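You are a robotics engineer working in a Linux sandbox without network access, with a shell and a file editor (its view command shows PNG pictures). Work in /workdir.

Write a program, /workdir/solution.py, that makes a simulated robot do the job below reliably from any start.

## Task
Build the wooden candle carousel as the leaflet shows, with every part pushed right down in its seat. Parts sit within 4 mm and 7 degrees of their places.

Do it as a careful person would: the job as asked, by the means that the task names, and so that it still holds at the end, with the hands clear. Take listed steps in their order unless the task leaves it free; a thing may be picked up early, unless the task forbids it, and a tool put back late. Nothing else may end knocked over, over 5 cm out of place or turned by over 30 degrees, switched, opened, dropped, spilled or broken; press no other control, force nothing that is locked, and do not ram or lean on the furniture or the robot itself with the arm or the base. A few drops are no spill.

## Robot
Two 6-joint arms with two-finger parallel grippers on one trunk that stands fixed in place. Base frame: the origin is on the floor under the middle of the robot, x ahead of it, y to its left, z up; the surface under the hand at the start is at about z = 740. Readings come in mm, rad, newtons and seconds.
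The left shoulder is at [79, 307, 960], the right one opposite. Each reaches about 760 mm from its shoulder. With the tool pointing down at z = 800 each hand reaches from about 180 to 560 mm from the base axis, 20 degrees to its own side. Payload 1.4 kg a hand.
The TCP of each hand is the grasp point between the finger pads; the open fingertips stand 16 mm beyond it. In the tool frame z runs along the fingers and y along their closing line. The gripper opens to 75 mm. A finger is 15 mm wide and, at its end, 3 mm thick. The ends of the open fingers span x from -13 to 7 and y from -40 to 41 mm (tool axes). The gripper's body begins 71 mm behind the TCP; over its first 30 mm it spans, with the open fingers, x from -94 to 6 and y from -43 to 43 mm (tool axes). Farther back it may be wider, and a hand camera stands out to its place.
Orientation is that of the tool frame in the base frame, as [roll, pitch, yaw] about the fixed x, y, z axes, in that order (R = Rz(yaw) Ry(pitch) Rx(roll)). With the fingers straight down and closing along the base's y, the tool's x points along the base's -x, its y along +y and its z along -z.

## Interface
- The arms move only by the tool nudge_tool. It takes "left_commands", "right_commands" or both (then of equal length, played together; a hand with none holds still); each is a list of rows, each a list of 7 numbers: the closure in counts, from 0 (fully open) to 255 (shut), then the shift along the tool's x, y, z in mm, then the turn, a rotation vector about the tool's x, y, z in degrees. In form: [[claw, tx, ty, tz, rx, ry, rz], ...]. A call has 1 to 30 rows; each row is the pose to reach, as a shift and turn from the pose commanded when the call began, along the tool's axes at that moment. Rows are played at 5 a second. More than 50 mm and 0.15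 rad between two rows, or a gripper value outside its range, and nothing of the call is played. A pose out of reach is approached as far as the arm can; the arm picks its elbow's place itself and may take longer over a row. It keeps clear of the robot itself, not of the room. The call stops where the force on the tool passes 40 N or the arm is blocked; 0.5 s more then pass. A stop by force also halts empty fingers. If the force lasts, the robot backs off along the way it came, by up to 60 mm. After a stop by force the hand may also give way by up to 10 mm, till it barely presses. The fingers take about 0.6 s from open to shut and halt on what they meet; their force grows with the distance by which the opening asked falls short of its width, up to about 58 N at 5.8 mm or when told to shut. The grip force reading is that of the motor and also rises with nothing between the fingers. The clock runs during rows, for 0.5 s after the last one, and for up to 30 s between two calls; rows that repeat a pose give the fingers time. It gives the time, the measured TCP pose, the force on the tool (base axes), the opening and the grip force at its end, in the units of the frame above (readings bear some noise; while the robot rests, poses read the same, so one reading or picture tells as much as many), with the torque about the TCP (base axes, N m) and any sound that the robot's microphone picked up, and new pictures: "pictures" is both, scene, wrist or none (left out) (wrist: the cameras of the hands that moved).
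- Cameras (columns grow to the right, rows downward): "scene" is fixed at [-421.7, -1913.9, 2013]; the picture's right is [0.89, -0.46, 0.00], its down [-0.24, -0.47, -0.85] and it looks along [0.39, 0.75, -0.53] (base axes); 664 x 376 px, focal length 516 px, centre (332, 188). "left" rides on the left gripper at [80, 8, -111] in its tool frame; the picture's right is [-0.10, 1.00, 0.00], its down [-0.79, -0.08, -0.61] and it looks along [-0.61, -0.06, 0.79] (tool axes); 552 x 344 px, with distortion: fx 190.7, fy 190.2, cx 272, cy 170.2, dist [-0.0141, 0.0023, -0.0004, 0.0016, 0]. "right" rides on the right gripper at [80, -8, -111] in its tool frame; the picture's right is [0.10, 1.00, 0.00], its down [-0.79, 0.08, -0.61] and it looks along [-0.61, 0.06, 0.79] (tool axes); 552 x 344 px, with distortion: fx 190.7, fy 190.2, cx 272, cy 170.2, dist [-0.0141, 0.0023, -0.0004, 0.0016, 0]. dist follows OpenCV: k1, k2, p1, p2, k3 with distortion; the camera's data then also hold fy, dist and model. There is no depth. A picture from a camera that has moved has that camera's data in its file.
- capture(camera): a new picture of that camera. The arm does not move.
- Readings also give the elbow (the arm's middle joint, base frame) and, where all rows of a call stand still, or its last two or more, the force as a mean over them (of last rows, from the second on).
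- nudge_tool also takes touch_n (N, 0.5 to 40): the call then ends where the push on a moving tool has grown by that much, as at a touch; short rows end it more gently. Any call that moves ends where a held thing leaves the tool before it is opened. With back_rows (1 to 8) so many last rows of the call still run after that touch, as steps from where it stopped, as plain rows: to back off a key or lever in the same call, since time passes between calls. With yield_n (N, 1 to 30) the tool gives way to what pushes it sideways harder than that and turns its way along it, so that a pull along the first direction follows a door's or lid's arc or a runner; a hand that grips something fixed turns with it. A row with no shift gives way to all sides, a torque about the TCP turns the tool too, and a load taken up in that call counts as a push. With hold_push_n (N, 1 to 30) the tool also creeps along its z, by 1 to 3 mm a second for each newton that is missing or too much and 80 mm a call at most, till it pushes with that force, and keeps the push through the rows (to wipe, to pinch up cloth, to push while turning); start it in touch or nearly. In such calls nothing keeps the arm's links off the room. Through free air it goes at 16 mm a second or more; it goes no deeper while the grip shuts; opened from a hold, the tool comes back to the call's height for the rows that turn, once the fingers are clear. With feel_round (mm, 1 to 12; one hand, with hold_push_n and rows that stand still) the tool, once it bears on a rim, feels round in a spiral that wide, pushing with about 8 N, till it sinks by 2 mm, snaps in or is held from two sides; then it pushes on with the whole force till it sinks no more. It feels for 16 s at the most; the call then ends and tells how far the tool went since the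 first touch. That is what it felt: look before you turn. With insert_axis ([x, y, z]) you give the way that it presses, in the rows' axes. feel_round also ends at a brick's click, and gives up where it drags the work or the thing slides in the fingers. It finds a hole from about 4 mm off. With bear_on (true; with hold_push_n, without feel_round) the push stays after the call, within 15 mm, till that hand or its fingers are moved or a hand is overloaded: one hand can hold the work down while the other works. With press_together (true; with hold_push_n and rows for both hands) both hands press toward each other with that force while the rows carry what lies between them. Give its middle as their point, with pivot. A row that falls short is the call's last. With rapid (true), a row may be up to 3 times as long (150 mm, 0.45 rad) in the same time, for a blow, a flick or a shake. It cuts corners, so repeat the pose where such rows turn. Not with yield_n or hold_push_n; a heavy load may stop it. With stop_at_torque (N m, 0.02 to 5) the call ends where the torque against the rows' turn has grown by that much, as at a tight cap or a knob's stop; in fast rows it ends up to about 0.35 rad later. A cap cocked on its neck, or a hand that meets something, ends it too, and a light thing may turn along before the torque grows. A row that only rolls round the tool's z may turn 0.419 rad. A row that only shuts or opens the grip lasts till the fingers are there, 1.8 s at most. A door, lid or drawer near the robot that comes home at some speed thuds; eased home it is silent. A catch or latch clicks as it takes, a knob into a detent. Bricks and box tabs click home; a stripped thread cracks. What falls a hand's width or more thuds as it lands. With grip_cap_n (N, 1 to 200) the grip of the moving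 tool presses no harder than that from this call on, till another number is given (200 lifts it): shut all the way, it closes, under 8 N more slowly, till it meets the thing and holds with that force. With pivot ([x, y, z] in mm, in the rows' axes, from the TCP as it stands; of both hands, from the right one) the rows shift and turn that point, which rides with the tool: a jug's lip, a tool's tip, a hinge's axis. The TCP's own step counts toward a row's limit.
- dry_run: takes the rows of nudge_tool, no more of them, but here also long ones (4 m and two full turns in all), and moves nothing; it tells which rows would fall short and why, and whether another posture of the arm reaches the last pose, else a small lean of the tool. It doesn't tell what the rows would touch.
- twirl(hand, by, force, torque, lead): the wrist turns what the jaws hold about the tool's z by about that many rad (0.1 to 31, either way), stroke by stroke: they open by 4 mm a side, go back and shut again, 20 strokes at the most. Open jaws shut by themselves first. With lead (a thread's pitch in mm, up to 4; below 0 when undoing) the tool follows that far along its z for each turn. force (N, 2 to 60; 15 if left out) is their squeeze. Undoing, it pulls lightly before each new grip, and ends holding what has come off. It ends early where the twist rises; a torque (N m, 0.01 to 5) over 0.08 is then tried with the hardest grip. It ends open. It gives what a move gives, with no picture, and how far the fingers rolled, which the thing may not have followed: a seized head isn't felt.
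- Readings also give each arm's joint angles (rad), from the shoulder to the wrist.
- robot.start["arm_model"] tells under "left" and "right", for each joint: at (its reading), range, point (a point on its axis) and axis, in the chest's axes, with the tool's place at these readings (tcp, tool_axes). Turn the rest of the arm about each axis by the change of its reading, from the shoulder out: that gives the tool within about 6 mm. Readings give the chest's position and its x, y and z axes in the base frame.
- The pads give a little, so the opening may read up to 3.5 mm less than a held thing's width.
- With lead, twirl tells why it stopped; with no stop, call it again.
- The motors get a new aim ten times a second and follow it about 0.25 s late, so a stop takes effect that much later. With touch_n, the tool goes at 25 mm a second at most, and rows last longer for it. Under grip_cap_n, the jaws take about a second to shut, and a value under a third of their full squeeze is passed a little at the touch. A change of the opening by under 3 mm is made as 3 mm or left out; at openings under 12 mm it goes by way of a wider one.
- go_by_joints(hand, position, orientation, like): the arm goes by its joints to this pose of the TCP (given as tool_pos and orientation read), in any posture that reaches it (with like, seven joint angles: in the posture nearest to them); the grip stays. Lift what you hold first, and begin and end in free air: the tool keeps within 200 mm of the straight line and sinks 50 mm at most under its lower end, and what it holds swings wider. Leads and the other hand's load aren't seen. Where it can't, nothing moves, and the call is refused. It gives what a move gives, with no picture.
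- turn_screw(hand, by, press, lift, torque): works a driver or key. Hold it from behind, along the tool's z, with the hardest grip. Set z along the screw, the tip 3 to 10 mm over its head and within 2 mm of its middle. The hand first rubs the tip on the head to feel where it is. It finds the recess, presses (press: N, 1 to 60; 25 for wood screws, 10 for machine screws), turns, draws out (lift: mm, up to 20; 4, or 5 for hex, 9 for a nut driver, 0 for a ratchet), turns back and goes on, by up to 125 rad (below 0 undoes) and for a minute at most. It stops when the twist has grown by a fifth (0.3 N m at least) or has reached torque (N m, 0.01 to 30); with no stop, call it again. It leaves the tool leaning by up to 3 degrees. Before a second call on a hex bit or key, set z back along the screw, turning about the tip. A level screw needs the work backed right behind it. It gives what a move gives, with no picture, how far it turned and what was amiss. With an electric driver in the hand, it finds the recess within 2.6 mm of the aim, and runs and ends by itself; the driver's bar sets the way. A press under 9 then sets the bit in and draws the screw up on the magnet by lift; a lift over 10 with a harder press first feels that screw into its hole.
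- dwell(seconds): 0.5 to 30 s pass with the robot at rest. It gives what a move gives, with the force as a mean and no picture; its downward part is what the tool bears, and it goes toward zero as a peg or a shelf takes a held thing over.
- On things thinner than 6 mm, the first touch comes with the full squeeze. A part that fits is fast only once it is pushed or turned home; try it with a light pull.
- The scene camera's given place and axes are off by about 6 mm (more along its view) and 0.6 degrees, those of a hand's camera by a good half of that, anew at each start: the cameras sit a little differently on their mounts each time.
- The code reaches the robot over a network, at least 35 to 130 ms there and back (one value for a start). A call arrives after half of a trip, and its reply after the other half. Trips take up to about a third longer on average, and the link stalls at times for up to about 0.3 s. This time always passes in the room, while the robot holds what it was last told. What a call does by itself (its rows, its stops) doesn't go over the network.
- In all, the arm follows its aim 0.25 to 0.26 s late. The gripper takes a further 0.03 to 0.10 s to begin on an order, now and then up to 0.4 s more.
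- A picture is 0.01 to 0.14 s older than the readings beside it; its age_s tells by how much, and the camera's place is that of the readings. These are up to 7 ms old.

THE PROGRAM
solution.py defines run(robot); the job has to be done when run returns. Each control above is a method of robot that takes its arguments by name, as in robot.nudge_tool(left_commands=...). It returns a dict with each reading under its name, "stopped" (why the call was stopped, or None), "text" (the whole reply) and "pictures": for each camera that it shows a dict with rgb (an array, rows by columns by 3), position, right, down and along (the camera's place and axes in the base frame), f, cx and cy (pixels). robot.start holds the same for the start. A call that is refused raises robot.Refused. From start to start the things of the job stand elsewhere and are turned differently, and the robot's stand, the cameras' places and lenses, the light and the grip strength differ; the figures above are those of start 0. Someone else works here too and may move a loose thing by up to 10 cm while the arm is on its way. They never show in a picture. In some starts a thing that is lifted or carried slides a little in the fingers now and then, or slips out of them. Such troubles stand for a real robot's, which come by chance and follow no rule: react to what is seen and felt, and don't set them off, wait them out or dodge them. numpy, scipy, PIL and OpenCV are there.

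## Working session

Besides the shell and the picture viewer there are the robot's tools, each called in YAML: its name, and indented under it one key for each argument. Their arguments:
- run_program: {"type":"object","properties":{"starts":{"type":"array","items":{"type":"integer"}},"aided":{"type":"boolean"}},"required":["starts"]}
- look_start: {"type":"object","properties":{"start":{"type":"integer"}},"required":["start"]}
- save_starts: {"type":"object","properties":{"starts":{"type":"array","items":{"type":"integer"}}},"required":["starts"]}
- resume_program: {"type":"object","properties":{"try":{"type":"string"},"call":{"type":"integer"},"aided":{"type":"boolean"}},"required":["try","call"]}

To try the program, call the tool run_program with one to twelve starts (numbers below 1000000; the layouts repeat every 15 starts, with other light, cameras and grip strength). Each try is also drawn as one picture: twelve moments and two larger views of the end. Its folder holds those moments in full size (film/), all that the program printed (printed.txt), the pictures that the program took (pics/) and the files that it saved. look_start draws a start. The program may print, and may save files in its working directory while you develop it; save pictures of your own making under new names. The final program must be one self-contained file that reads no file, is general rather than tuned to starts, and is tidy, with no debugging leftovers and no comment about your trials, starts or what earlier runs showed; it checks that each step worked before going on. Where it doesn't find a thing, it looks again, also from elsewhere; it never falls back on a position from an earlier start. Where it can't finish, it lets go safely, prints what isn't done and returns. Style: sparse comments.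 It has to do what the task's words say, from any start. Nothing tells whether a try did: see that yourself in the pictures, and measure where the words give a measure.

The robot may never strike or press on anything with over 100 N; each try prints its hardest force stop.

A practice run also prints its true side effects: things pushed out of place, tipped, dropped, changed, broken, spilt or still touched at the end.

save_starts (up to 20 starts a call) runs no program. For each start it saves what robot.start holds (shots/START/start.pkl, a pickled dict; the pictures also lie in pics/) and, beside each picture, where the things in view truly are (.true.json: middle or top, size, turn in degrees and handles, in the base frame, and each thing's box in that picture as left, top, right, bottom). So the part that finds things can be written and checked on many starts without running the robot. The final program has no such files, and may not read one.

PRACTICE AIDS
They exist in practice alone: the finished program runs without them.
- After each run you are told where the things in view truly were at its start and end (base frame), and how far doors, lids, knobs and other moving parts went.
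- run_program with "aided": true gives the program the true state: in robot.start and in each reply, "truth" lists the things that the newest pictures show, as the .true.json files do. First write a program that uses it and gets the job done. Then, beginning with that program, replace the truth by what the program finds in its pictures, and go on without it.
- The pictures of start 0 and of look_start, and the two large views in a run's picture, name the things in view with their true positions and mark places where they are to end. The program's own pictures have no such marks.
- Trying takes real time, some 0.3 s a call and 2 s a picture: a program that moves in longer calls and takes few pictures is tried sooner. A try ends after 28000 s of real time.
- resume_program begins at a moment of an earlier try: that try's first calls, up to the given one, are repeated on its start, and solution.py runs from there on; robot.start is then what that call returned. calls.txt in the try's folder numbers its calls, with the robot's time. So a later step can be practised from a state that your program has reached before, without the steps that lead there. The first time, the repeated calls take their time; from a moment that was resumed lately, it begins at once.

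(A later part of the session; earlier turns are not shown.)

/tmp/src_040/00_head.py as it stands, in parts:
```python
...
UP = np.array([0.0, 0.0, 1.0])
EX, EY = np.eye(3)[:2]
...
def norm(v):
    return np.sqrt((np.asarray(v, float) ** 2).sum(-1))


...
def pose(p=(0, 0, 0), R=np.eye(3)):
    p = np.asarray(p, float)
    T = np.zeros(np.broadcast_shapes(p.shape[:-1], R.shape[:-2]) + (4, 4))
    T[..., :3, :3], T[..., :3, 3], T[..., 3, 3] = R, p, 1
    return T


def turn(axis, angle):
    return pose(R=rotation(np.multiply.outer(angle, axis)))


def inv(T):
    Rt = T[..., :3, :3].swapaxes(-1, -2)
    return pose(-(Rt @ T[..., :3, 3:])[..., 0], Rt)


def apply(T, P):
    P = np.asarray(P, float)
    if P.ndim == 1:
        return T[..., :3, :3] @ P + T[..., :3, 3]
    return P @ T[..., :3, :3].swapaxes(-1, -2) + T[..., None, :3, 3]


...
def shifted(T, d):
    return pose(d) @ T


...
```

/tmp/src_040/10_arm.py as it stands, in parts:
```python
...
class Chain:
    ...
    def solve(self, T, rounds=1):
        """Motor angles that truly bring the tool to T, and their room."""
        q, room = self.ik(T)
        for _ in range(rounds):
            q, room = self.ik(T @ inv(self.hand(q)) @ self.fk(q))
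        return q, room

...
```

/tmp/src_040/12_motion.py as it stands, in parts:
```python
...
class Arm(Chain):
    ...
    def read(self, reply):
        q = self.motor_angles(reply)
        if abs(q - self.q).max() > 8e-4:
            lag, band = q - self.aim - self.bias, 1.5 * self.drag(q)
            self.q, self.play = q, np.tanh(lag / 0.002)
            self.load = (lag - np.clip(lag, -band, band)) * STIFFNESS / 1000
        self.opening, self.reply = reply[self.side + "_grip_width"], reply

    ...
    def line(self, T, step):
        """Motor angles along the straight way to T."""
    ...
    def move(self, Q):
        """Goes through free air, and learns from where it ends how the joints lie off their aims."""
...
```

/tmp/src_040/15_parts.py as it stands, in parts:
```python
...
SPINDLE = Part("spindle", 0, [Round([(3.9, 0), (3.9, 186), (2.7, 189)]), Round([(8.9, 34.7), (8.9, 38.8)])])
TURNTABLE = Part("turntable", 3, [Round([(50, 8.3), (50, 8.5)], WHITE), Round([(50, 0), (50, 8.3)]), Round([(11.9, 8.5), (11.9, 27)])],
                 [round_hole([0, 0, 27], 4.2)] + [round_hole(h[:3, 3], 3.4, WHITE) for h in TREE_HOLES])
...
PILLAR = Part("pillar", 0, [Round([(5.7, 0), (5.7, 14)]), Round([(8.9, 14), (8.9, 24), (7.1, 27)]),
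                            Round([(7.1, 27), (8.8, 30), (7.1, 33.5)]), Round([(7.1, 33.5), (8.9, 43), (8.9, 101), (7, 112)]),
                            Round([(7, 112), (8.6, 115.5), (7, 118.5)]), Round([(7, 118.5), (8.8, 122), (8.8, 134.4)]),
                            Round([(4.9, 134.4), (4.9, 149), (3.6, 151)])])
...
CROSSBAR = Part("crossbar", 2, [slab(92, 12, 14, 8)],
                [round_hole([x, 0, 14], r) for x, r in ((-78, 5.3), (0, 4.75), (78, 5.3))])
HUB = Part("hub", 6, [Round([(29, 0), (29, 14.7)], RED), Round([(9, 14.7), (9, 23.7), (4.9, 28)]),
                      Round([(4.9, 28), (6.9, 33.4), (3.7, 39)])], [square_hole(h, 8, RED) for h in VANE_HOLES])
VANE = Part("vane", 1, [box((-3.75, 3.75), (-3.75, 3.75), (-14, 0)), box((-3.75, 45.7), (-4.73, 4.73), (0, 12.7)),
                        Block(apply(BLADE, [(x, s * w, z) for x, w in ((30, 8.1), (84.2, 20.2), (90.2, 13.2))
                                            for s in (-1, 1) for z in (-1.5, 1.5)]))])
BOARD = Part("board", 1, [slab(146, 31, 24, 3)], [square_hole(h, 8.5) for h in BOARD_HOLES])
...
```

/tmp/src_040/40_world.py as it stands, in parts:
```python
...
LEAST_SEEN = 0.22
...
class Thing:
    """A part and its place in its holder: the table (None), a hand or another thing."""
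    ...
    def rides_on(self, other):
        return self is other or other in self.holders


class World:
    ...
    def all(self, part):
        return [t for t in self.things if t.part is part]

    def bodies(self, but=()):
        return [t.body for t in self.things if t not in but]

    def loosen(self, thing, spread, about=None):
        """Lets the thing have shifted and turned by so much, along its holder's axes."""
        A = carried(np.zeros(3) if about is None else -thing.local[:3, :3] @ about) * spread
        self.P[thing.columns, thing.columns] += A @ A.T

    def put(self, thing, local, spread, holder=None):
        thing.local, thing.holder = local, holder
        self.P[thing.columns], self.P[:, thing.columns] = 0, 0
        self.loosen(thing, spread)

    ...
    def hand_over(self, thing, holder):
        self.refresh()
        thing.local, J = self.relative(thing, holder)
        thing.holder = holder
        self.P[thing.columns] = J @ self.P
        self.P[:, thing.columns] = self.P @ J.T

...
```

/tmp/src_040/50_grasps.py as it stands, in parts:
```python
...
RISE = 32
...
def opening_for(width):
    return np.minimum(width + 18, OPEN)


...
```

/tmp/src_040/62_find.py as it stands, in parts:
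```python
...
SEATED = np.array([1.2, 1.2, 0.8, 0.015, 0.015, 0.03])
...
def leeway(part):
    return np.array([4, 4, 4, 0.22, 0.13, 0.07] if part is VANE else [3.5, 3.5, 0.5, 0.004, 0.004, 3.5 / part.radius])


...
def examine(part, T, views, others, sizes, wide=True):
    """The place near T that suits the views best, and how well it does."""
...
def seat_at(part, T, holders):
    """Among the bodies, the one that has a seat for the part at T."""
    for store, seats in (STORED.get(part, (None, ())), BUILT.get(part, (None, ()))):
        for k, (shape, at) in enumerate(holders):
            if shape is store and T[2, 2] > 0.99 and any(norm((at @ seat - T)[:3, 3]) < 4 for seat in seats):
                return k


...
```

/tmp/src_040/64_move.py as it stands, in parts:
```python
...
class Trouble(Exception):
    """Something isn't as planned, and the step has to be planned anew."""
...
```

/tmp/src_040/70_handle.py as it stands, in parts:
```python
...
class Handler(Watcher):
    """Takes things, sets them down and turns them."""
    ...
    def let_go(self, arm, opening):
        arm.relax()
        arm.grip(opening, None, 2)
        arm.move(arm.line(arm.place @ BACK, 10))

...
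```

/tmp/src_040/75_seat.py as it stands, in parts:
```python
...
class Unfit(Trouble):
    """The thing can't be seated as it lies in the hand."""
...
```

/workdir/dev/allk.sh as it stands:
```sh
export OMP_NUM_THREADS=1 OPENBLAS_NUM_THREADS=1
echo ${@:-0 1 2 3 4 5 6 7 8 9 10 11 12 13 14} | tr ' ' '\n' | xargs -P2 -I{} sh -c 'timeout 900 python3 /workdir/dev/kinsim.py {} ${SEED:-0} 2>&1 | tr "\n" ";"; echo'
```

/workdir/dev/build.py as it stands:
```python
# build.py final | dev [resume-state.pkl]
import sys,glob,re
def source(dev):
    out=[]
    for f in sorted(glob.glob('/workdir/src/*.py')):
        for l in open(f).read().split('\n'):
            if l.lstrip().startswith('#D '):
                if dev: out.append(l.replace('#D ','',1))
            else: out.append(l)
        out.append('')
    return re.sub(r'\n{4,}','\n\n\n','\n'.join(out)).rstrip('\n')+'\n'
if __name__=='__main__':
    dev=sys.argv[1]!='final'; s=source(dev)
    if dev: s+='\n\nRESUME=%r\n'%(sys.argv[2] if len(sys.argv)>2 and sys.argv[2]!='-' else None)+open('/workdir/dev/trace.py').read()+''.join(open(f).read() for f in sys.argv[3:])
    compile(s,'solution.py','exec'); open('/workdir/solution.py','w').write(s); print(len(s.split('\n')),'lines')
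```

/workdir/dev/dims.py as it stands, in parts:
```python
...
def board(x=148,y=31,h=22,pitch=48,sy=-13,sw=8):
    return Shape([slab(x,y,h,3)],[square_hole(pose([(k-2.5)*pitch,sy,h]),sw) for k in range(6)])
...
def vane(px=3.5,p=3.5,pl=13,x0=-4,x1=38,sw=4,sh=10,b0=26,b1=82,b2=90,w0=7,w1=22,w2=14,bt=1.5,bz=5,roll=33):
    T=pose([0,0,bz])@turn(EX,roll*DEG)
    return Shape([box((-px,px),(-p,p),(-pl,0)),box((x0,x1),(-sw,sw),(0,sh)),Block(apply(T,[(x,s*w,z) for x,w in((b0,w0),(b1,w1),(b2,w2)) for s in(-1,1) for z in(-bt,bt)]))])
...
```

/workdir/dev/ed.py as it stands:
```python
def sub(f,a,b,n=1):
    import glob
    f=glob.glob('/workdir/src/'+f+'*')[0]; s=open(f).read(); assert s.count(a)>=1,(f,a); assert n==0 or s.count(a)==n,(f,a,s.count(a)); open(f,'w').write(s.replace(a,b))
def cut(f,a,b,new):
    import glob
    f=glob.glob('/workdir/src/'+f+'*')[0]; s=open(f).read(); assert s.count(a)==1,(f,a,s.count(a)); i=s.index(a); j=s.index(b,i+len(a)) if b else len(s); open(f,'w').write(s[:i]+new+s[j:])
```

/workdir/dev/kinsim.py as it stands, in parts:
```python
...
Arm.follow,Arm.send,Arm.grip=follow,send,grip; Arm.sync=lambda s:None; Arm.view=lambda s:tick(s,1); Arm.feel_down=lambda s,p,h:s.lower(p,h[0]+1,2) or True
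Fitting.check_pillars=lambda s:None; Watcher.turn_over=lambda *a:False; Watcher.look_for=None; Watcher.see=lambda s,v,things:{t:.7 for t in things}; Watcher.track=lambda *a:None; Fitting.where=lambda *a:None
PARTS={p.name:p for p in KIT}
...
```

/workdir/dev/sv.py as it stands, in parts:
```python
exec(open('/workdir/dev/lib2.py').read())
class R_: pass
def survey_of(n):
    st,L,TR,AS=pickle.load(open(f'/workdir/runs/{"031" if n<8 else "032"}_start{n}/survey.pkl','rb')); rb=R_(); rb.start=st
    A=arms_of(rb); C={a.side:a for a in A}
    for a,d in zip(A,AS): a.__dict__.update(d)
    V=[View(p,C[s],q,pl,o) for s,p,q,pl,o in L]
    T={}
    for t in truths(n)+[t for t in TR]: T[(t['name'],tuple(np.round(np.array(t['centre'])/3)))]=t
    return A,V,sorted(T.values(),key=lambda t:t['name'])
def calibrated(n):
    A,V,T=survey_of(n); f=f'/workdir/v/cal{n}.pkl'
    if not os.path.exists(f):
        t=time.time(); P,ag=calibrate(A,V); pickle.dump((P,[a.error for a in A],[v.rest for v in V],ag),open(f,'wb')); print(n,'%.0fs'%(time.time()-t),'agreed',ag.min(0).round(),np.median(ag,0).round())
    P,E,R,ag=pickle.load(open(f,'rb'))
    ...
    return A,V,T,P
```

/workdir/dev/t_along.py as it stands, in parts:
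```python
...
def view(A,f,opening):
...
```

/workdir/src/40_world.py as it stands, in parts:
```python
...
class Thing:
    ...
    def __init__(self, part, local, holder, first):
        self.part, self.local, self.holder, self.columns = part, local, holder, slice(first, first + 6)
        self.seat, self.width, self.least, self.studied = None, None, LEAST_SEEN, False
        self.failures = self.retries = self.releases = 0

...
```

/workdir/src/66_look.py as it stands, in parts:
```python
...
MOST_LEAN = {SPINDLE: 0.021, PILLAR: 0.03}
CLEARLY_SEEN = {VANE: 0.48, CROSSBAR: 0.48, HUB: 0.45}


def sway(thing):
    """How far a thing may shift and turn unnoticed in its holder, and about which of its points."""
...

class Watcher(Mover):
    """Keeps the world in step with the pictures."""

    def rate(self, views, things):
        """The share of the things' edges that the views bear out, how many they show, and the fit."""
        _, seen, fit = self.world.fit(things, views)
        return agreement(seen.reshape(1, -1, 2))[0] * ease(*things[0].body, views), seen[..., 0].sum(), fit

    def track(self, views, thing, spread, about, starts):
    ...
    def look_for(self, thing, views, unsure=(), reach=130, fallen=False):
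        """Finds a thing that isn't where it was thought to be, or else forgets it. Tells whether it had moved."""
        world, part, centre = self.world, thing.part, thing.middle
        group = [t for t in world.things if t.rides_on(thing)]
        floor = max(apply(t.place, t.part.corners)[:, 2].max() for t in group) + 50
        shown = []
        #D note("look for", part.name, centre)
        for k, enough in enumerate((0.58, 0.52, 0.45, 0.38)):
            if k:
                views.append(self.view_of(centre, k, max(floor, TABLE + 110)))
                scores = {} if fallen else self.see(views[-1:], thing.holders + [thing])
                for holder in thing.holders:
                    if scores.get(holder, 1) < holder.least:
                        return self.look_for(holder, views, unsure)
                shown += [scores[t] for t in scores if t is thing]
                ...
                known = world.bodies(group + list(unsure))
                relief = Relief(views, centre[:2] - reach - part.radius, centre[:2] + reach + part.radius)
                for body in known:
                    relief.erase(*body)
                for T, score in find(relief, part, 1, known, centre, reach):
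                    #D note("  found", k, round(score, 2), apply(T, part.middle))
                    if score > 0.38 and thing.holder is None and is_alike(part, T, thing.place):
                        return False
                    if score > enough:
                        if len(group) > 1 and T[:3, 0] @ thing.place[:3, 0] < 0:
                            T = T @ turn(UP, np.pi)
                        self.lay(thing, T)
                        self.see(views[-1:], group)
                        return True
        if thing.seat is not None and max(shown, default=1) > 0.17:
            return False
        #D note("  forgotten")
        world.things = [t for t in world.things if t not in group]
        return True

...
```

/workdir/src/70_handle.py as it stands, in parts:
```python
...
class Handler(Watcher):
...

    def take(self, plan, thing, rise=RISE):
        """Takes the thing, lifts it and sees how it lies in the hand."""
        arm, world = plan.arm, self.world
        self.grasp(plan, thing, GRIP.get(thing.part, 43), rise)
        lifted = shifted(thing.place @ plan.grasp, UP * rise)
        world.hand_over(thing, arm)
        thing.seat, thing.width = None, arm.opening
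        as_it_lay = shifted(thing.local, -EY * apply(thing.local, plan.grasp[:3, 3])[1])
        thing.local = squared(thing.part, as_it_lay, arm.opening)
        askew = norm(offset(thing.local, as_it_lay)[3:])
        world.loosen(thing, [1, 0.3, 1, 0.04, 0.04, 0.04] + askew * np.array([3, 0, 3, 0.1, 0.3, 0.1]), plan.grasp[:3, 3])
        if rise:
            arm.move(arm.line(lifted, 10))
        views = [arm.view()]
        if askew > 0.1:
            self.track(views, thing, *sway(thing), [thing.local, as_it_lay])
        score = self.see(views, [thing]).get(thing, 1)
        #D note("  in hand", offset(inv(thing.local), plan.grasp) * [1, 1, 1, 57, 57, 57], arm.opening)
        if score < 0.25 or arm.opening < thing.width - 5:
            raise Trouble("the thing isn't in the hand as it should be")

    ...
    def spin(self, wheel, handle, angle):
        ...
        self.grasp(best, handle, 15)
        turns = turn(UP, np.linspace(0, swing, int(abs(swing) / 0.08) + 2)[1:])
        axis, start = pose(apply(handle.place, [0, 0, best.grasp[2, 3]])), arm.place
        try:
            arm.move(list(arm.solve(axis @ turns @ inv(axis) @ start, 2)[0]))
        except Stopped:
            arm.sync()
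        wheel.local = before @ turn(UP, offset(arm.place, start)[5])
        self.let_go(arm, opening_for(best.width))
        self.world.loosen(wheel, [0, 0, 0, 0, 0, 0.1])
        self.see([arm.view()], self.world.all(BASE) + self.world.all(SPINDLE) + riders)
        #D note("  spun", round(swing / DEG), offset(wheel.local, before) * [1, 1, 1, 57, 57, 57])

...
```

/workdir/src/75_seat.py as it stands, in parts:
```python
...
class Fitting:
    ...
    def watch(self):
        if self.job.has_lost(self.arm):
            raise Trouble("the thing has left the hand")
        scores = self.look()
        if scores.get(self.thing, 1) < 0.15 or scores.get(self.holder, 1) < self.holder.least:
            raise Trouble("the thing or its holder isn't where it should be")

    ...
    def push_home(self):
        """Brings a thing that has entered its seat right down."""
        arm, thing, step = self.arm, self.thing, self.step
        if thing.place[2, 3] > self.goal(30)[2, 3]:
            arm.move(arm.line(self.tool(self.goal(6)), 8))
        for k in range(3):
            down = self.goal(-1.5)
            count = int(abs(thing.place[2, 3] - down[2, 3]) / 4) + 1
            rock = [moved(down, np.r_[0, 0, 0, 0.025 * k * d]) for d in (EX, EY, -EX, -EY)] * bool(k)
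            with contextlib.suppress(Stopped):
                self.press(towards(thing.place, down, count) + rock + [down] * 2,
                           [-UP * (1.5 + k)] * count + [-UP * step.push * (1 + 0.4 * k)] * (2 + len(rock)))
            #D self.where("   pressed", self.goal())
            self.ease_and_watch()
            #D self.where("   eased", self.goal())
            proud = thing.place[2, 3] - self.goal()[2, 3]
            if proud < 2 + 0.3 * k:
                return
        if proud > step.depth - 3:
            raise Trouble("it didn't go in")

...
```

```bash
cd /workdir; export OMP_NUM_THREADS=1 OPENBLAS_NUM_THREADS=1; cat > /tmp/e.py <<'E'
exec(open('/workdir/dev/ed.py').read())
sub('40','self.seat, self.width, self.least, self.studied = None, None, LEAST_SEEN, False',
         'self.seat, self.width, self.least, self.studied, self.stuck = None, None, LEAST_SEEN, False, False')
sub('70','''        lifted = shifted(thing.place @ plan.grasp, UP * rise)
        world.hand_over(thing, arm)
''','''        store, stored, gripping, lifted = thing.holder, thing.local, arm.place, shifted(thing.place @ plan.grasp, UP * rise)
        in_board = rise and store is not None and store.part is BOARD
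        world.hand_over(thing, arm)
''')
sub('70','''        if rise:
            arm.move(arm.line(lifted, 10))
        views = [arm.view()]
''','''        if in_board and thing.stuck:
            self.rock_loose(arm, thing)
        if rise:
            arm.move(arm.line(lifted, 10))
        views = [arm.view()]
        if in_board and self.comes_along(views, store, stored[:3, 3], rise):
            arm.move(arm.line(gripping, 6))
            world.put(thing, stored, SEATED, store)
            world.loosen(store, *sway(store))
            thing.stuck = True
            self.let_go(arm, opening_for(plan.width))
            raise Trouble("the vane sticks in the board")
''')
sub('70','''    def take(self, plan, thing, rise=RISE):
''','''    def comes_along(self, views, board, hole, rise):
        """Whether the views show the board to have risen at this hole."""
        others = self.world.bodies([t for t in self.world.things if t.rides_on(board)])
        raised = shifted(board.place @ pose(hole) @ turn(EY, -np.sign(hole[0]) * np.array([0, 0.07, 0.14])) @ pose(-hole), UP * rise)
        share = max(examine(BOARD, T, views, others, np.array([3, 3, 5, 0.08, 0.04, 0.04]))[1] for T in raised)
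        return share > max(0.42, examine(*board.body, views, others, leeway(BOARD))[1] + 0.12)

    def rock_loose(self, arm, vane):
        """Draws the vane's peg out of its hole little by little, rolling it to and fro."""
        k = np.repeat(np.arange(8), 2)
        places = shifted(vane.place @ turn(EX, 0.06 * (-1) ** k), np.outer(2 * k, UP))
        arm.move(list(arm.solve(places @ inv(vane.local), 2)[0]))

    def take(self, plan, thing, rise=RISE):
''')
sub('70','''        self.let_go(arm, opening_for(best.width))
''','''        self.let_go(arm, best.width + 7)  # wider, the fingers could wedge between the vanes
''')
sub('75','''        if scores.get(self.thing, 1) < 0.15 or''','''        if scores.get(self.thing, 1) < (0.3 if self.thing.part is VANE else 0.15) or''')
sub('75','''            if proud < 2 + 0.3 * k:
''','''            if proud < -8:
                raise Unfit("it has sunk past its seat")
            if proud < 2 + 0.3 * k:
''')
sub('66','''                    if score > enough:
                        if len(group)''','''                    if score > enough:
                        if thing.seat is not None and seat_at(part, T, known) is None and (captive or stands_near(T, thing.place)):
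                            return False
                        if len(group)''')
sub('66','''        shown = []
''','''        captive = thing.seat is not None and part in UNDER_HUB and any(hub.seat is not None for hub in world.all(HUB))
        shown = []
''')
sub('66','''        if thing.seat is not None and max(shown, default=1) > 0.17:''','''        if captive or thing.seat is not None and max(shown, default=1) > 0.17:''')
sub('66','''CLEARLY_SEEN = {VANE: 0.48, CROSSBAR: 0.48, HUB: 0.45}
''','''CLEARLY_SEEN = {VANE: 0.48, CROSSBAR: 0.48, HUB: 0.45}
UNDER_HUB = SPINDLE, TURNTABLE, PILLAR, CROSSBAR  # can't leave their seats while the hub is on
''')
sub('66','''class Watcher(Mover):''','''def stands_near(T, seat):
    """Whether a part at T is so near this seat that it can only be in it."""
    shift = (T - seat)[:3, 3]
    return T[2, 2] > 0.99 and norm(shift[:2]) < 12 and abs(shift[2]) < 5


class Watcher(Mover):''')
E
python3 /tmp/e.py && sed -i 's/^Fitting.check_pillars=lambda s:None;/ONCE=[1]; Handler.comes_along=lambda *a: bool(ONCE and ONCE.pop()); Fitting.check_pillars=lambda s:None;/' dev/kinsim.py && cat >> dev/t_along.py <<'E'
        class W: 
            things=[]; bodies=staticmethod(lambda *a:[])
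        class S: world=W
        print('   ->',Handler.comes_along(S,[v1],Thing(BOARD,T,None,0),apply(inv(T),hole),32))
E
timeout 60 python3 dev/t_along.py 043_start133 040_start101 040_start106; timeout 240 sh dev/allk.sh 13 8; grep -n "sticks" -B3 -A12 /tmp/k13/log.txt | cut -c1-170
```

```text
043_start133 1061 1066 before 0.53 stays 0.23 came [0.53 0.53 0.54] 0.3s
   -> True
040_start101 1100 1109 before 0.46 stays 0.45 came [0.23 0.2  0.44] 0.3s
   -> False
040_start101 1233 1238 before 0.71 stays 0.25 came [0.27 0.26 0.21] 0.3s
   -> False
040_start101 1240 1246 before 0.28 stays 0.27 came [0.3  0.26 0.22] 0.3s
   -> False
040_start106 930 938 before 0.49 stays 0.54 came [0.27 0.28 0.26] 0.3s
   -> False
040_start106 973 981 before 0.56 stays 0.59 came [0.25 0.26 0.3 ] 0.5s
   -> False
The carousel is built.;8 t 1442 cpu 95 {'trou': 0, 't0': 26.700000000000003, 'spin': 1, 'turn': 1, 'tree': 4, 'pill': 2, 'cand': 4, 'cros': 4, 'hub': 1, 'vane': 8} trouble 0 tight 0;
At 1082 s, vane: the vane sticks in the board; planning anew.;The carousel is built.;13 t 1556 cpu 111 {'trou': 1, 't0': 28.300000000000004, 'spin': 1, 'turn': 1, 'tree': 4, 'pill': 2, 'cand': 4, 'cros': 3, 'hub': 3, 'vane': 11, 'nowa': 3} trouble 1 tight 1;
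219-1093.5     home_in 0 [ 0. -0.  0.  0.  0.  0.] -0.02
220-1093.5   at grasp [ 0.  0. -0.  0.  0. -0.]
221-1095.4   width 9 of 9.5
222:1104.1 TROUBLE Trouble('the vane sticks in the board')
223-1104.1 ## ck 21 cpu 77 real 78 rss 156 217
224-1104.1 ## ck 22 cpu 77 real 79 rss 147 217
225-1104.1 direct right c2.5 w9 at [12.  0. 16.] tilt 31->30 from [ 462. -488.  765.] to [359. -88. 925.]
226-1104.1 grasp vane right c2.5 w9 at [12.  0. 16.] tilt 31->30 from [ 462. -488.  765.] to [359. -88. 925.]
227-1112.6     home_in 0 [ 0. -0.  0.  0.  0.  0.] -0.02
228-1114.1     home_in 0 [ 0. -0.  0.  0.  0.  0.] -0.02
229-1114.1   at grasp [ 0.  0. -0. -0.  0. -0.]
230-1116.0   width 9 of 9.5
231-1118.7   in hand [ 0. -0. -0.  0.  0.  0.] 9
232-1118.7 seat vane [359.4 -87.9 925.5] 0.1
233-1126.9   lookout 4522 50 c4.9 hid 0.2 d329 el36 az-98
234-1138.2     home_in 1 [ 0.  0.  0. -0.  0.  0.] 5.08
```

```bash
cd /workdir; python3 dev/build.py final; python3 -m py_compile solution.py && python3 -m pyflakes solution.py 2>/dev/null | head; grep -c "#D" solution.py; diff keep/final_040.py solution.py | grep -c '^[<>]'; cp solution.py keep/final_044.py; rm -rf /tmp/src_044; cp -r src /tmp/src_044; df -h /workdir | tail -1
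```

```text
3126 lines
0
45
/dev/vda        252G   23G   59G  28% /
```

run_program:
  starts: [143,144,145,146,147,148]
  aided: false

```text
start 143: the program ran to its end; ended at 1882 s after 1353 calls; force stops 0; side effects: none; picture: runs/044_start143/film.png
truly, at the start (base frame, mm): carousel base middle [477.0, -37.0, 758.0], turned -90.0 degrees; spindle middle [459.0, 207.0, 839.0], turned -89.0 degrees; white turntable middle [680.0, 203.0, 753.0], turned -176.0 degrees; green tree middle [408.0, 377.0, 771.0], turned 147.0 degrees; green tree middle [457.0, 375.0, 771.0], turned 130.0 degrees; green tree middle [512.0, 419.0, 771.0], turned -84.0 degrees; turned pillar middle [460.0, 259.0, 825.0], turned -89.0 degrees; turned pillar middle [462.0, 155.0, 825.0], turned -89.0 degrees; crossbar middle [612.0, -278.0, 747.0], turned -89.0 degrees; red hub middle [580.0, 386.0, 759.0], turned 101.0 degrees; vane middle [669.0, -115.0, 747.0], turned -113.0 degrees; vane middle [609.0, -281.0, 760.0], turned 122.0 degrees; vane middle [594.0, -447.0, 747.0], turned 46.0 degrees; vane middle [397.0, -359.0, 747.0], turned -115.0 degrees; vane middle [402.0, -233.0, 751.0], turned -174.0 degrees; vane middle [480.0, -468.0, 769.0], turned 166.0 degrees
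truly, at the end (base frame, mm): carousel base middle [329.0, -60.0, 758.0], turned -84.0 degrees; white turntable middle [328.0, -60.0, 797.0], turned -122.0 degrees; green tree middle [299.0, -42.0, 815.0], turned 146.0 degrees; green tree middle [327.0, -93.0, 816.0], turned -40.0 degrees; turned pillar middle [336.0, -137.0, 821.0], turned -142.0 degrees; turned pillar middle [320.0, 18.0, 821.0], turned -126.0 degrees; crossbar middle [328.0, -60.0, 887.0], turned 96.0 degrees; red hub middle [327.0, -60.0, 931.0], turned 35.0 degrees; vane middle [290.0, -7.0, 928.0], turned 125.0 degrees; vane middle [391.0, -54.0, 929.0], turned 5.0 degrees; vane middle [353.0, -1.0, 929.0], turned 65.0 degrees; vane middle [300.0, -118.0, 928.0], turned -115.0 degrees; vane middle [364.0, -113.0, 929.0], turned -54.0 degrees; vane middle [263.0, -66.0, 928.0], turned -175.0 degrees; red candle middle [276.0, -114.0, 794.0], turned -174.0 degrees; red candle middle [266.0, -17.0, 794.0], turned -93.0 degrees
At 1022 s, crossbar: the grasp doesn't suit; planning anew.
At 1068 s, crossbar: a thing had to be looked for; planning anew.
The carousel is built.

start 144: the program ran to its end; ended at 1925 s after 1321 calls; force stops 0; side effects: none; picture: runs/044_start144/film.png
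truly, at the start (base frame, mm): carousel base middle [519.0, 14.0, 758.0], turned -99.0 degrees; spindle middle [358.0, 282.0, 839.0], turned -91.0 degrees; white turntable middle [495.0, 216.0, 753.0], turned -80.0 degrees; green tree middle [442.0, 433.0, 771.0], turned -113.0 degrees; green tree middle [574.0, 394.0, 771.0], turned -58.0 degrees; green tree middle [307.0, 65.0, 771.0], turned -138.0 degrees; turned pillar middle [361.0, 334.0, 825.0], turned -91.0 degrees; turned pillar middle [359.0, 230.0, 825.0], turned -91.0 degrees; crossbar middle [659.0, -374.0, 747.0], turned -106.0 degrees; red hub middle [642.0, 294.0, 759.0], turned -123.0 degrees; vane middle [321.0, -51.0, 747.0], turned -73.0 degrees; vane middle [595.0, -165.0, 747.0], turned 107.0 degrees; vane middle [608.0, -289.0, 751.0], turned 110.0 degrees; vane middle [346.0, -275.0, 747.0], turned -120.0 degrees; vane middle [350.0, -400.0, 751.0], turned 39.0 degrees; vane middle [478.0, -406.0, 754.0], turned 104.0 degrees
truly, at the end (base frame, mm): carousel base middle [449.0, -33.0, 758.0], turned -101.0 degrees; spindle middle [449.0, -34.0, 839.0], turned -43.0 degrees; white turntable middle [449.0, -34.0, 797.0], turned 6.0 degrees; green tree middle [418.0, -21.0, 816.0], turned -80.0 degrees; green tree middle [476.0, -14.0, 816.0], turned 164.0 degrees; green tree middle [452.0, -68.0, 815.0], turned -86.0 degrees; turned pillar middle [435.0, -110.0, 821.0], turned -158.0 degrees; turned pillar middle [463.0, 43.0, 821.0], turned -131.0 degrees; crossbar middle [449.0, -34.0, 887.0], turned 79.0 degrees; red hub middle [449.0, -35.0, 931.0], turned -145.0 degrees; vane middle [412.0, 17.0, 929.0], turned 125.0 degrees; vane middle [514.0, -30.0, 929.0], turned 5.0 degrees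; vane middle [476.0, 23.0, 929.0], turned 65.0 degrees; vane middle [385.0, -42.0, 928.0], turned -175.0 degrees; vane middle [486.0, -88.0, 928.0], turned -55.0 degrees; vane middle [422.0, -94.0, 927.0], turned -115.0 degrees
At 133 s, spindle: a thing had to be looked for; planning anew.
At 1070 s, crossbar: the grasp doesn't suit; planning anew.
At 1522 s, vane: out of reach; planning anew.
At 1523 s, vane: no seat suits the grip; planning anew.
The carousel is built.

start 145: the program ran to its end; ended at 2057 s after 1473 calls; force stops 0; side effects: none; picture: runs/044_start145/film.png
truly, at the start (base frame, mm): carousel base middle [531.0, 46.0, 758.0], turned -88.0 degrees; spindle middle [508.0, 318.0, 839.0], turned -90.0 degrees; white turntable middle [631.0, 325.0, 753.0], turned -5.0 degrees; green tree middle [490.0, 178.0, 771.0], turned 79.0 degrees; green tree middle [371.0, 324.0, 771.0], turned -60.0 degrees; green tree middle [465.0, 469.0, 771.0], turned -55.0 degrees; turned pillar middle [510.0, 370.0, 825.0], turned -90.0 degrees; turned pillar middle [510.0, 266.0, 825.0], turned -90.0 degrees; crossbar middle [699.0, -282.0, 747.0], turned 11.0 degrees; red hub middle [672.0, 506.0, 759.0], turned 89.0 degrees; vane middle [359.0, 76.0, 747.0], turned 158.0 degrees; vane middle [379.0, -117.0, 747.0], turned 73.0 degrees; vane middle [377.0, -294.0, 747.0], turned -174.0 degrees; vane middle [525.0, -295.0, 768.0], turned -1.0 degrees; vane middle [648.0, -144.0, 747.0], turned 111.0 degrees; vane middle [591.0, -370.0, 751.0], turned 164.0 degrees
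truly, at the end (base frame, mm): carousel base middle [531.0, 45.0, 758.0], turned -88.0 degrees; spindle middle [531.0, 46.0, 839.0], turned 82.0 degrees; white turntable middle [531.0, 46.0, 797.0], turned -178.0 degrees; green tree middle [503.0, 28.0, 815.0], turned 45.0 degrees; green tree middle [561.0, 30.0, 816.0], turned 89.0 degrees; green tree middle [530.0, 80.0, 816.0], turned -122.0 degrees; turned pillar middle [534.0, -32.0, 821.0], turned -88.0 degrees; turned pillar middle [528.0, 123.0, 821.0], turned -98.0 degrees; crossbar middle [532.0, 45.0, 887.0], turned 92.0 degrees; red hub middle [530.0, 46.0, 931.0], turned 122.0 degrees; vane middle [475.0, 12.0, 928.0], turned -148.0 degrees; vane middle [528.0, 110.0, 928.0], turned 92.0 degrees; vane middle [532.0, -18.0, 929.0], turned -88.0 degrees; vane middle [585.0, 80.0, 929.0], turned 32.0 degrees; vane middle [473.0, 76.0, 928.0], turned 152.0 degrees; vane middle [587.0, 16.0, 929.0], turned -28.0 degrees
At 1409 s, hub: a thing had to be looked for; planning anew.
At 2033 s, last look: a thing had to be looked for; planning anew.
The carousel is built.

start 146: the program ran to its end; ended at 1290 s after 806 calls; force stops 0; side effects: none; picture: runs/044_start146/film.png
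truly, at the start (base frame, mm): carousel base middle [475.0, 200.0, 758.0], turned -90.0 degrees; spindle middle [472.0, 460.0, 839.0], turned -86.0 degrees; white turntable middle [269.0, 620.0, 753.0], turned 81.0 degrees; green tree middle [320.0, 492.0, 750.0], turned 138.0 degrees; green tree middle [637.0, 253.0, 771.0], turned 128.0 degrees; green tree middle [412.0, 629.0, 771.0], turned -137.0 degrees; turned pillar middle [467.0, 511.0, 825.0], turned -86.0 degrees; turned pillar middle [475.0, 408.0, 825.0], turned -86.0 degrees; crossbar middle [638.0, -41.0, 747.0], turned -91.0 degrees; red hub middle [636.0, 403.0, 759.0], turned 71.0 degrees; vane middle [625.0, 153.0, 747.0], turned 48.0 degrees; vane middle [293.0, 81.0, 747.0], turned 142.0 degrees; vane middle [456.0, -52.0, 768.0], turned 1.0 degrees; vane middle [320.0, -10.0, 747.0], turned 134.0 degrees; vane middle [419.0, 63.0, 768.0], turned -176.0 degrees; vane middle [641.0, -114.0, 761.0], turned 129.0 degrees
truly, at the end (base frame, mm): carousel base middle [363.0, 201.0, 758.0], turned -82.0 degrees; spindle middle [363.0, 201.0, 839.0], turned -42.0 degrees; white turntable middle [363.0, 201.0, 797.0], turned 47.0 degrees; green tree middle [371.0, 235.0, 815.0], turned 157.0 degrees; green tree middle [387.0, 178.0, 816.0], turned -134.0 degrees; green tree middle [331.0, 191.0, 816.0], turned -119.0 degrees; turned pillar middle [374.0, 123.0, 821.0], turned -126.0 degrees; turned pillar middle [353.0, 278.0, 821.0], turned -142.0 degrees; crossbar middle [638.0, -42.0, 747.0], turned -91.0 degrees; red hub middle [636.0, 403.0, 759.0], turned 71.0 degrees; vane middle [625.0, 153.0, 747.0], turned 48.0 degrees; vane middle [293.0, 81.0, 747.0], turned 142.0 degrees; vane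 middle [567.0, 45.0, 747.0], turned 85.0 degrees; vane middle [419.0, 63.0, 768.0], turned -176.0 degrees; vane middle [271.0, -148.0, 747.0], turned -99.0 degrees; red candle middle [312.0, 145.0, 794.0], turned 177.0 degrees
At 214 s, turntable: stopped in row 5 (left hand): the held thing left the tool; the commanded pose is now the measured one; planning anew.
At 1166 s, crossbar: no grasp; planning anew.
At 1170 s, crossbar: no grasp; planning anew.
At 1176 s, crossbar: no grasp; planning anew.
At 1181 s, crossbar: no grasp; planning anew.
At 1186 s, crossbar: no grasp; planning anew.
At 1192 s, crossbar: no grasp; planning anew.
At 1197 s, crossbar: no grasp; planning anew.
At 1202 s, crossbar: no grasp; planning anew.
At 1207 s, crossbar: no grasp; planning anew.
At 1212 s, crossbar: no grasp; planning anew.
At 1218 s, crossbar: no grasp; planning anew.
At 1223 s, crossbar: no grasp; planning anew.
At 1228 s, crossbar: no grasp; planning anew.
At 1233 s, crossbar: no grasp; planning anew.
At 1238 s, crossbar: no grasp; planning anew.
At 1244 s, crossbar: no grasp; planning anew.
At 1249 s, crossbar: no grasp; planning anew.
At 1254 s, crossbar: no grasp; planning anew.
At 1259 s, crossbar: no grasp; planning anew.
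Not done: crossbar (1), hub (1), vane (6)

start 147: the program ran to its end; ended at 2132 s after 1446 calls; force stops 0; side effects: none; picture: runs/044_start147/film.png
truly, at the start (base frame, mm): carousel base middle [449.0, -198.0, 758.0], turned -76.0 degrees; spindle middle [475.0, 65.0, 839.0], turned -89.0 degrees; white turntable middle [570.0, -9.0, 753.0], turned -90.0 degrees; green tree middle [496.0, 212.0, 771.0], turned -11.0 degrees; green tree middle [338.0, 107.0, 771.0], turned -1.0 degrees; green tree middle [563.0, 192.0, 771.0], turned -109.0 degrees; turned pillar middle [476.0, 117.0, 825.0], turned -89.0 degrees; turned pillar middle [478.0, 13.0, 825.0], turned -89.0 degrees; crossbar middle [566.0, -474.0, 747.0], turned -76.0 degrees; red hub middle [651.0, 140.0, 759.0], turned 49.0 degrees; vane middle [342.0, -391.0, 748.0], turned 32.0 degrees; vane middle [617.0, -613.0, 747.0], turned -116.0 degrees; vane middle [544.0, -407.0, 761.0], turned -15.0 degrees; vane middle [644.0, -479.0, 747.0], turned -101.0 degrees; vane middle [446.0, -676.0, 751.0], turned -35.0 degrees; vane middle [340.0, -575.0, 751.0], turned 37.0 degrees
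truly, at the end (base frame, mm): carousel base middle [345.0, -196.0, 758.0], turned -76.0 degrees; white turntable middle [344.0, -196.0, 797.0], turned 89.0 degrees; green tree middle [328.0, -166.0, 815.0], turned 1.0 degrees; green tree middle [327.0, -224.0, 816.0], turned 168.0 degrees; green tree middle [378.0, -196.0, 816.0], turned 43.0 degrees; turned pillar middle [365.0, -272.0, 822.0], turned -87.0 degrees; turned pillar middle [326.0, -121.0, 821.0], turned -111.0 degrees; crossbar middle [345.0, -196.0, 887.0], turned 104.0 degrees; red hub middle [343.0, -194.0, 931.0], turned 130.0 degrees; vane middle [392.0, -153.0, 928.0], turned 40.0 degrees; vane middle [404.0, -216.0, 930.0], turned -20.0 degrees; vane middle [332.0, -131.0, 927.0], turned 100.0 degrees; vane middle [354.0, -258.0, 930.0], turned -80.0 degrees; vane middle [294.0, -236.0, 928.0], turned -140.0 degrees; vane middle [282.0, -173.0, 927.0], turned 160.0 degrees; red candle middle [300.0, -258.0, 794.0], turned -44.0 degrees
At 121 s, spindle: the grasp doesn't suit; planning anew.
The carousel is built.

start 148: the program ran to its end; ended at 2038 s after 1379 calls; force stops 0; side effects: none; picture: runs/044_start148/film.png
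truly, at the start (base frame, mm): carousel base middle [559.0, -83.0, 758.0], turned -97.0 degrees; spindle middle [429.0, 171.0, 839.0], turned -106.0 degrees; white turntable middle [573.0, 104.0, 753.0], turned -86.0 degrees; green tree middle [541.0, 347.0, 771.0], turned -25.0 degrees; green tree middle [504.0, 278.0, 771.0], turned 22.0 degrees; turned pillar middle [446.0, 220.0, 825.0], turned -106.0 degrees; turned pillar middle [417.0, 120.0, 825.0], turned -106.0 degrees; crossbar middle [607.0, -336.0, 747.0], turned -87.0 degrees; vane middle [666.0, -367.0, 747.0], turned -101.0 degrees; vane middle [503.0, -297.0, 768.0], turned 3.0 degrees; vane middle [561.0, -415.0, 754.0], turned -20.0 degrees; vane middle [470.0, -583.0, 747.0], turned -110.0 degrees; vane middle [371.0, -341.0, 747.0], turned 45.0 degrees; vane middle [512.0, -488.0, 768.0], turned 3.0 degrees; red candle middle [461.0, 270.0, 778.0], turned -106.0 degrees; red candle middle [402.0, 71.0, 778.0], turned -106.0 degrees
truly, at the end (base frame, mm): carousel base middle [351.0, -92.0, 758.0], turned -97.0 degrees; spindle middle [352.0, -93.0, 839.0], turned 40.0 degrees; white turntable middle [352.0, -93.0, 797.0], turned 76.0 degrees; green tree middle [328.0, -118.0, 816.0], turned 54.0 degrees; green tree middle [343.0, -61.0, 816.0], turned -150.0 degrees; green tree middle [384.0, -102.0, 815.0], turned 69.0 degrees; turned pillar middle [342.0, -170.0, 821.0], turned -136.0 degrees; turned pillar middle [361.0, -14.0, 821.0], turned -136.0 degrees; crossbar middle [352.0, -92.0, 887.0], turned -97.0 degrees; red hub middle [353.0, -94.0, 931.0], turned 82.0 degrees; vane middle [328.0, -34.0, 929.0], turned 113.0 degrees; vane middle [392.0, -43.0, 929.0], turned 52.0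 degrees; vane middle [313.0, -145.0, 928.0], turned -128.0 degrees; vane middle [289.0, -86.0, 929.0], turned 172.0 degrees; vane middle [416.0, -102.0, 928.0], turned -8.0 degrees; vane middle [377.0, -153.0, 928.0], turned -68.0 degrees
At 1077 s, crossbar: a thing had to be looked for; planning anew.
At 1954 s, vane: a thing had to be looked for; planning anew.
The carousel is built.
```

```bash
cd /workdir; for d in runs/044_start* runs/043_start1{12,13,14,22} runs/040_start10{0,1,2,3,4}; do echo $d $(stat -c '%w' $d | cut -c12-19) $(ls -lt --time-style=+%T $d/pics | sed -n '2p;$p' | awk '{print $6}') $(stat -c '%y' $d/film.png | cut -c12-19); done; nproc; uptime; ps aux --sort=-%cpu | head -5 | cut -c1-150
```

```text
runs/044_start143 03:05:24 00:00:00 00:00:00 00:00:00
runs/044_start144 03:05:51 00:00:00 00:00:00 00:00:00
runs/044_start145 03:05:24 00:00:00 00:00:00 00:00:00
runs/044_start146 03:05:56 00:00:00 00:00:00 00:00:00
runs/044_start147 03:05:23 00:00:00 00:00:00 00:00:00
runs/044_start148 03:05:24 00:00:00 00:00:00 00:00:00
runs/043_start112 00:54:09 00:00:00 00:00:00 00:00:00
runs/043_start113 00:55:01 00:00:00 00:00:00 00:00:00
runs/043_start114 00:53:28 00:00:00 00:00:00 00:00:00
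runs/043_start122 00:54:10 00:00:00 00:00:00 00:00:00
runs/040_start100 22:46:09 00:00:00 00:00:00 00:00:00
runs/040_start101 22:45:38 00:00:00 00:00:00 00:00:00
runs/040_start102 22:46:45 00:00:00 00:00:00 00:00:00
runs/040_start103 22:46:11 00:00:00 00:00:00 00:00:00
runs/040_start104 22:46:42 00:00:00 00:00:00 00:00:00
2
 04:09:08 up 22:44,  0 users,  load average: 0.44, 0.29, 0.36
USER       PID %CPU %MEM    VSZ   RSS TTY      STAT START   TIME COMMAND
agent    20833  4.0  0.0   6020  3300 ?        S    04:09   0:00 bash /dev/fd/3
root         1  0.6  0.4  69032 16436 ?        S<Ll Dec26   9:18 /process_api --firecracker-init --addr 0.0.0.0:2024 --max-ws-buffer-size 32768 --bloc
root     19886  0.5  0.0      0     0 ?        I    02:48   0:25 [kdamond.0]
```

View /workdir/runs/044_start146/film.png

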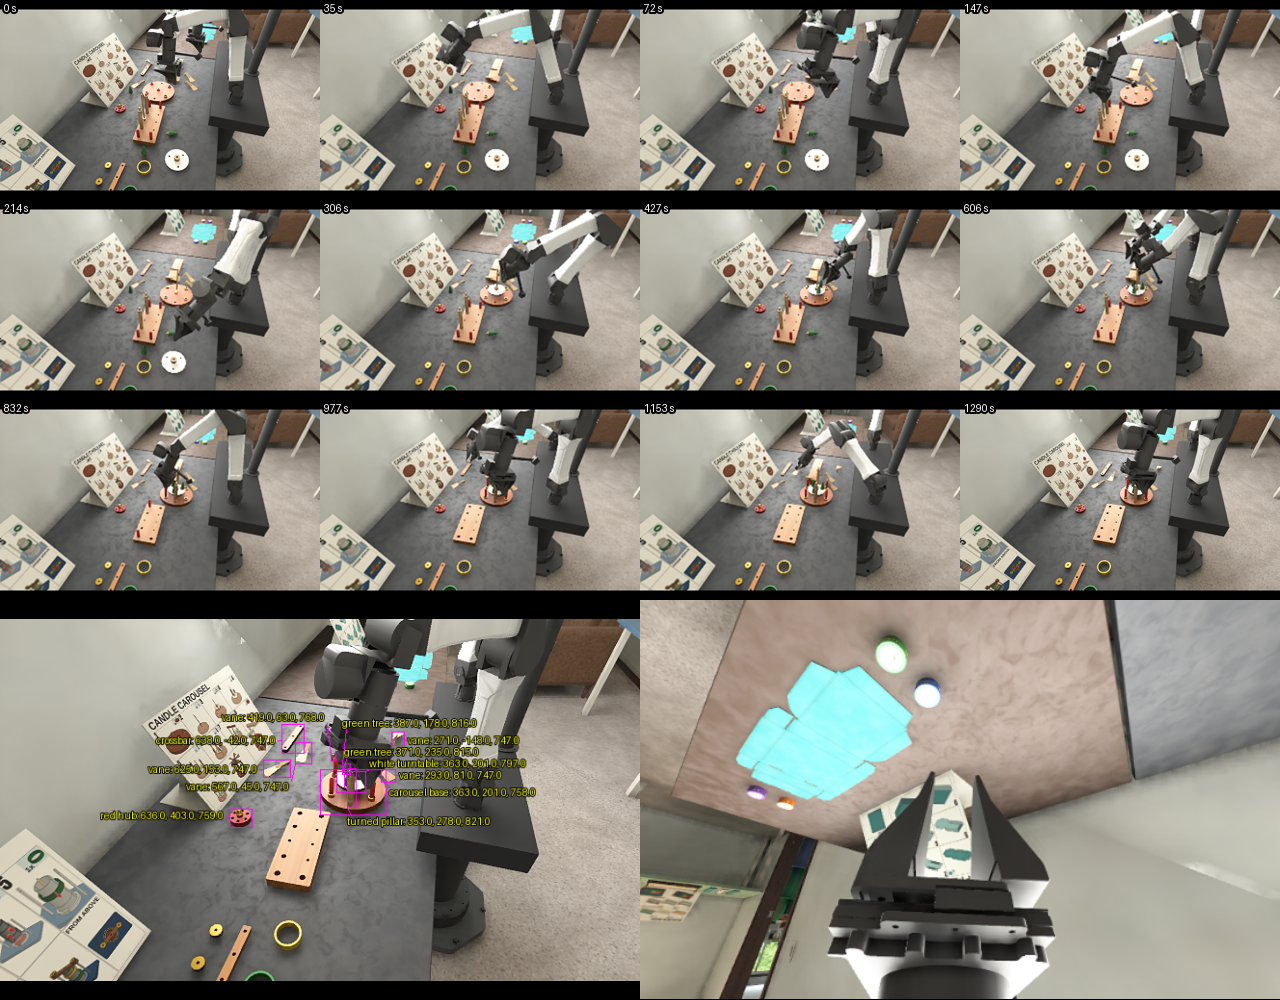

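```bash
cd /workdir; for b in 033 034 035 036 037 038 039 041 042; do for f in runs/${b}_*/log.txt; do [ -f $f ] && echo $b $(grep "## ck" $f | tail -1 | awk '{printf "sim %d cpu %s real %s ratio %.2f", $1,$6,$8,$8/$1}'); done | sort -k9 -n | awk '{a[NR]=$0} END{if(NR) print NR" runs | "a[1]" | "a[NR]}'; done; for f in runs/0[12]*/log.txt runs/03[0-2]*/log.txt; do b=${f:5:3}; echo $b $(ls -d runs/${b}_* | wc -l) $(grep "## ck" $f | tail -1 | awk '$8>0&&$1>300{printf "sim %d real %s ratio %.2f", $1,$8,$8/$1}'); done | grep ratio | sort -k8 -n | head -12
```

```text
4 runs | 033 sim 1556 cpu 544 real ratio 0.00 | 033 sim 725 cpu 129 real ratio 0.00
8 runs | 034 sim 518 cpu 98 real 744 ratio 1.43 | 034 sim 2032 cpu 280 real 4060 ratio 2.00
1 runs | 035 | 035
12 runs | 036 sim 2014 cpu 238 real 3611 ratio 1.79 | 036 sim 1973 cpu 780 real 4202 ratio 2.13
9 runs | 037 sim 505 cpu 147 real 773 ratio 1.53 | 037 sim 1561 cpu 203 real 2786 ratio 1.78
12 runs | 038 sim 1934 cpu 252 real 3099 ratio 1.60 | 038 sim 2070 cpu 336 real 3868 ratio 1.87
12 runs | 039 sim 1740 cpu 252 real 2979 ratio 1.71 | 039 sim 1510 cpu 185 real 2974 ratio 1.97
ls: cannot access 'runs/0[1_*': No such file or directory
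grep: runs/0[12]*/log.txt: No such file or directory
ls: cannot access 'runs/03[_*': No such file or directory
grep: runs/03[0-2]*/log.txt: No such file or directory
```

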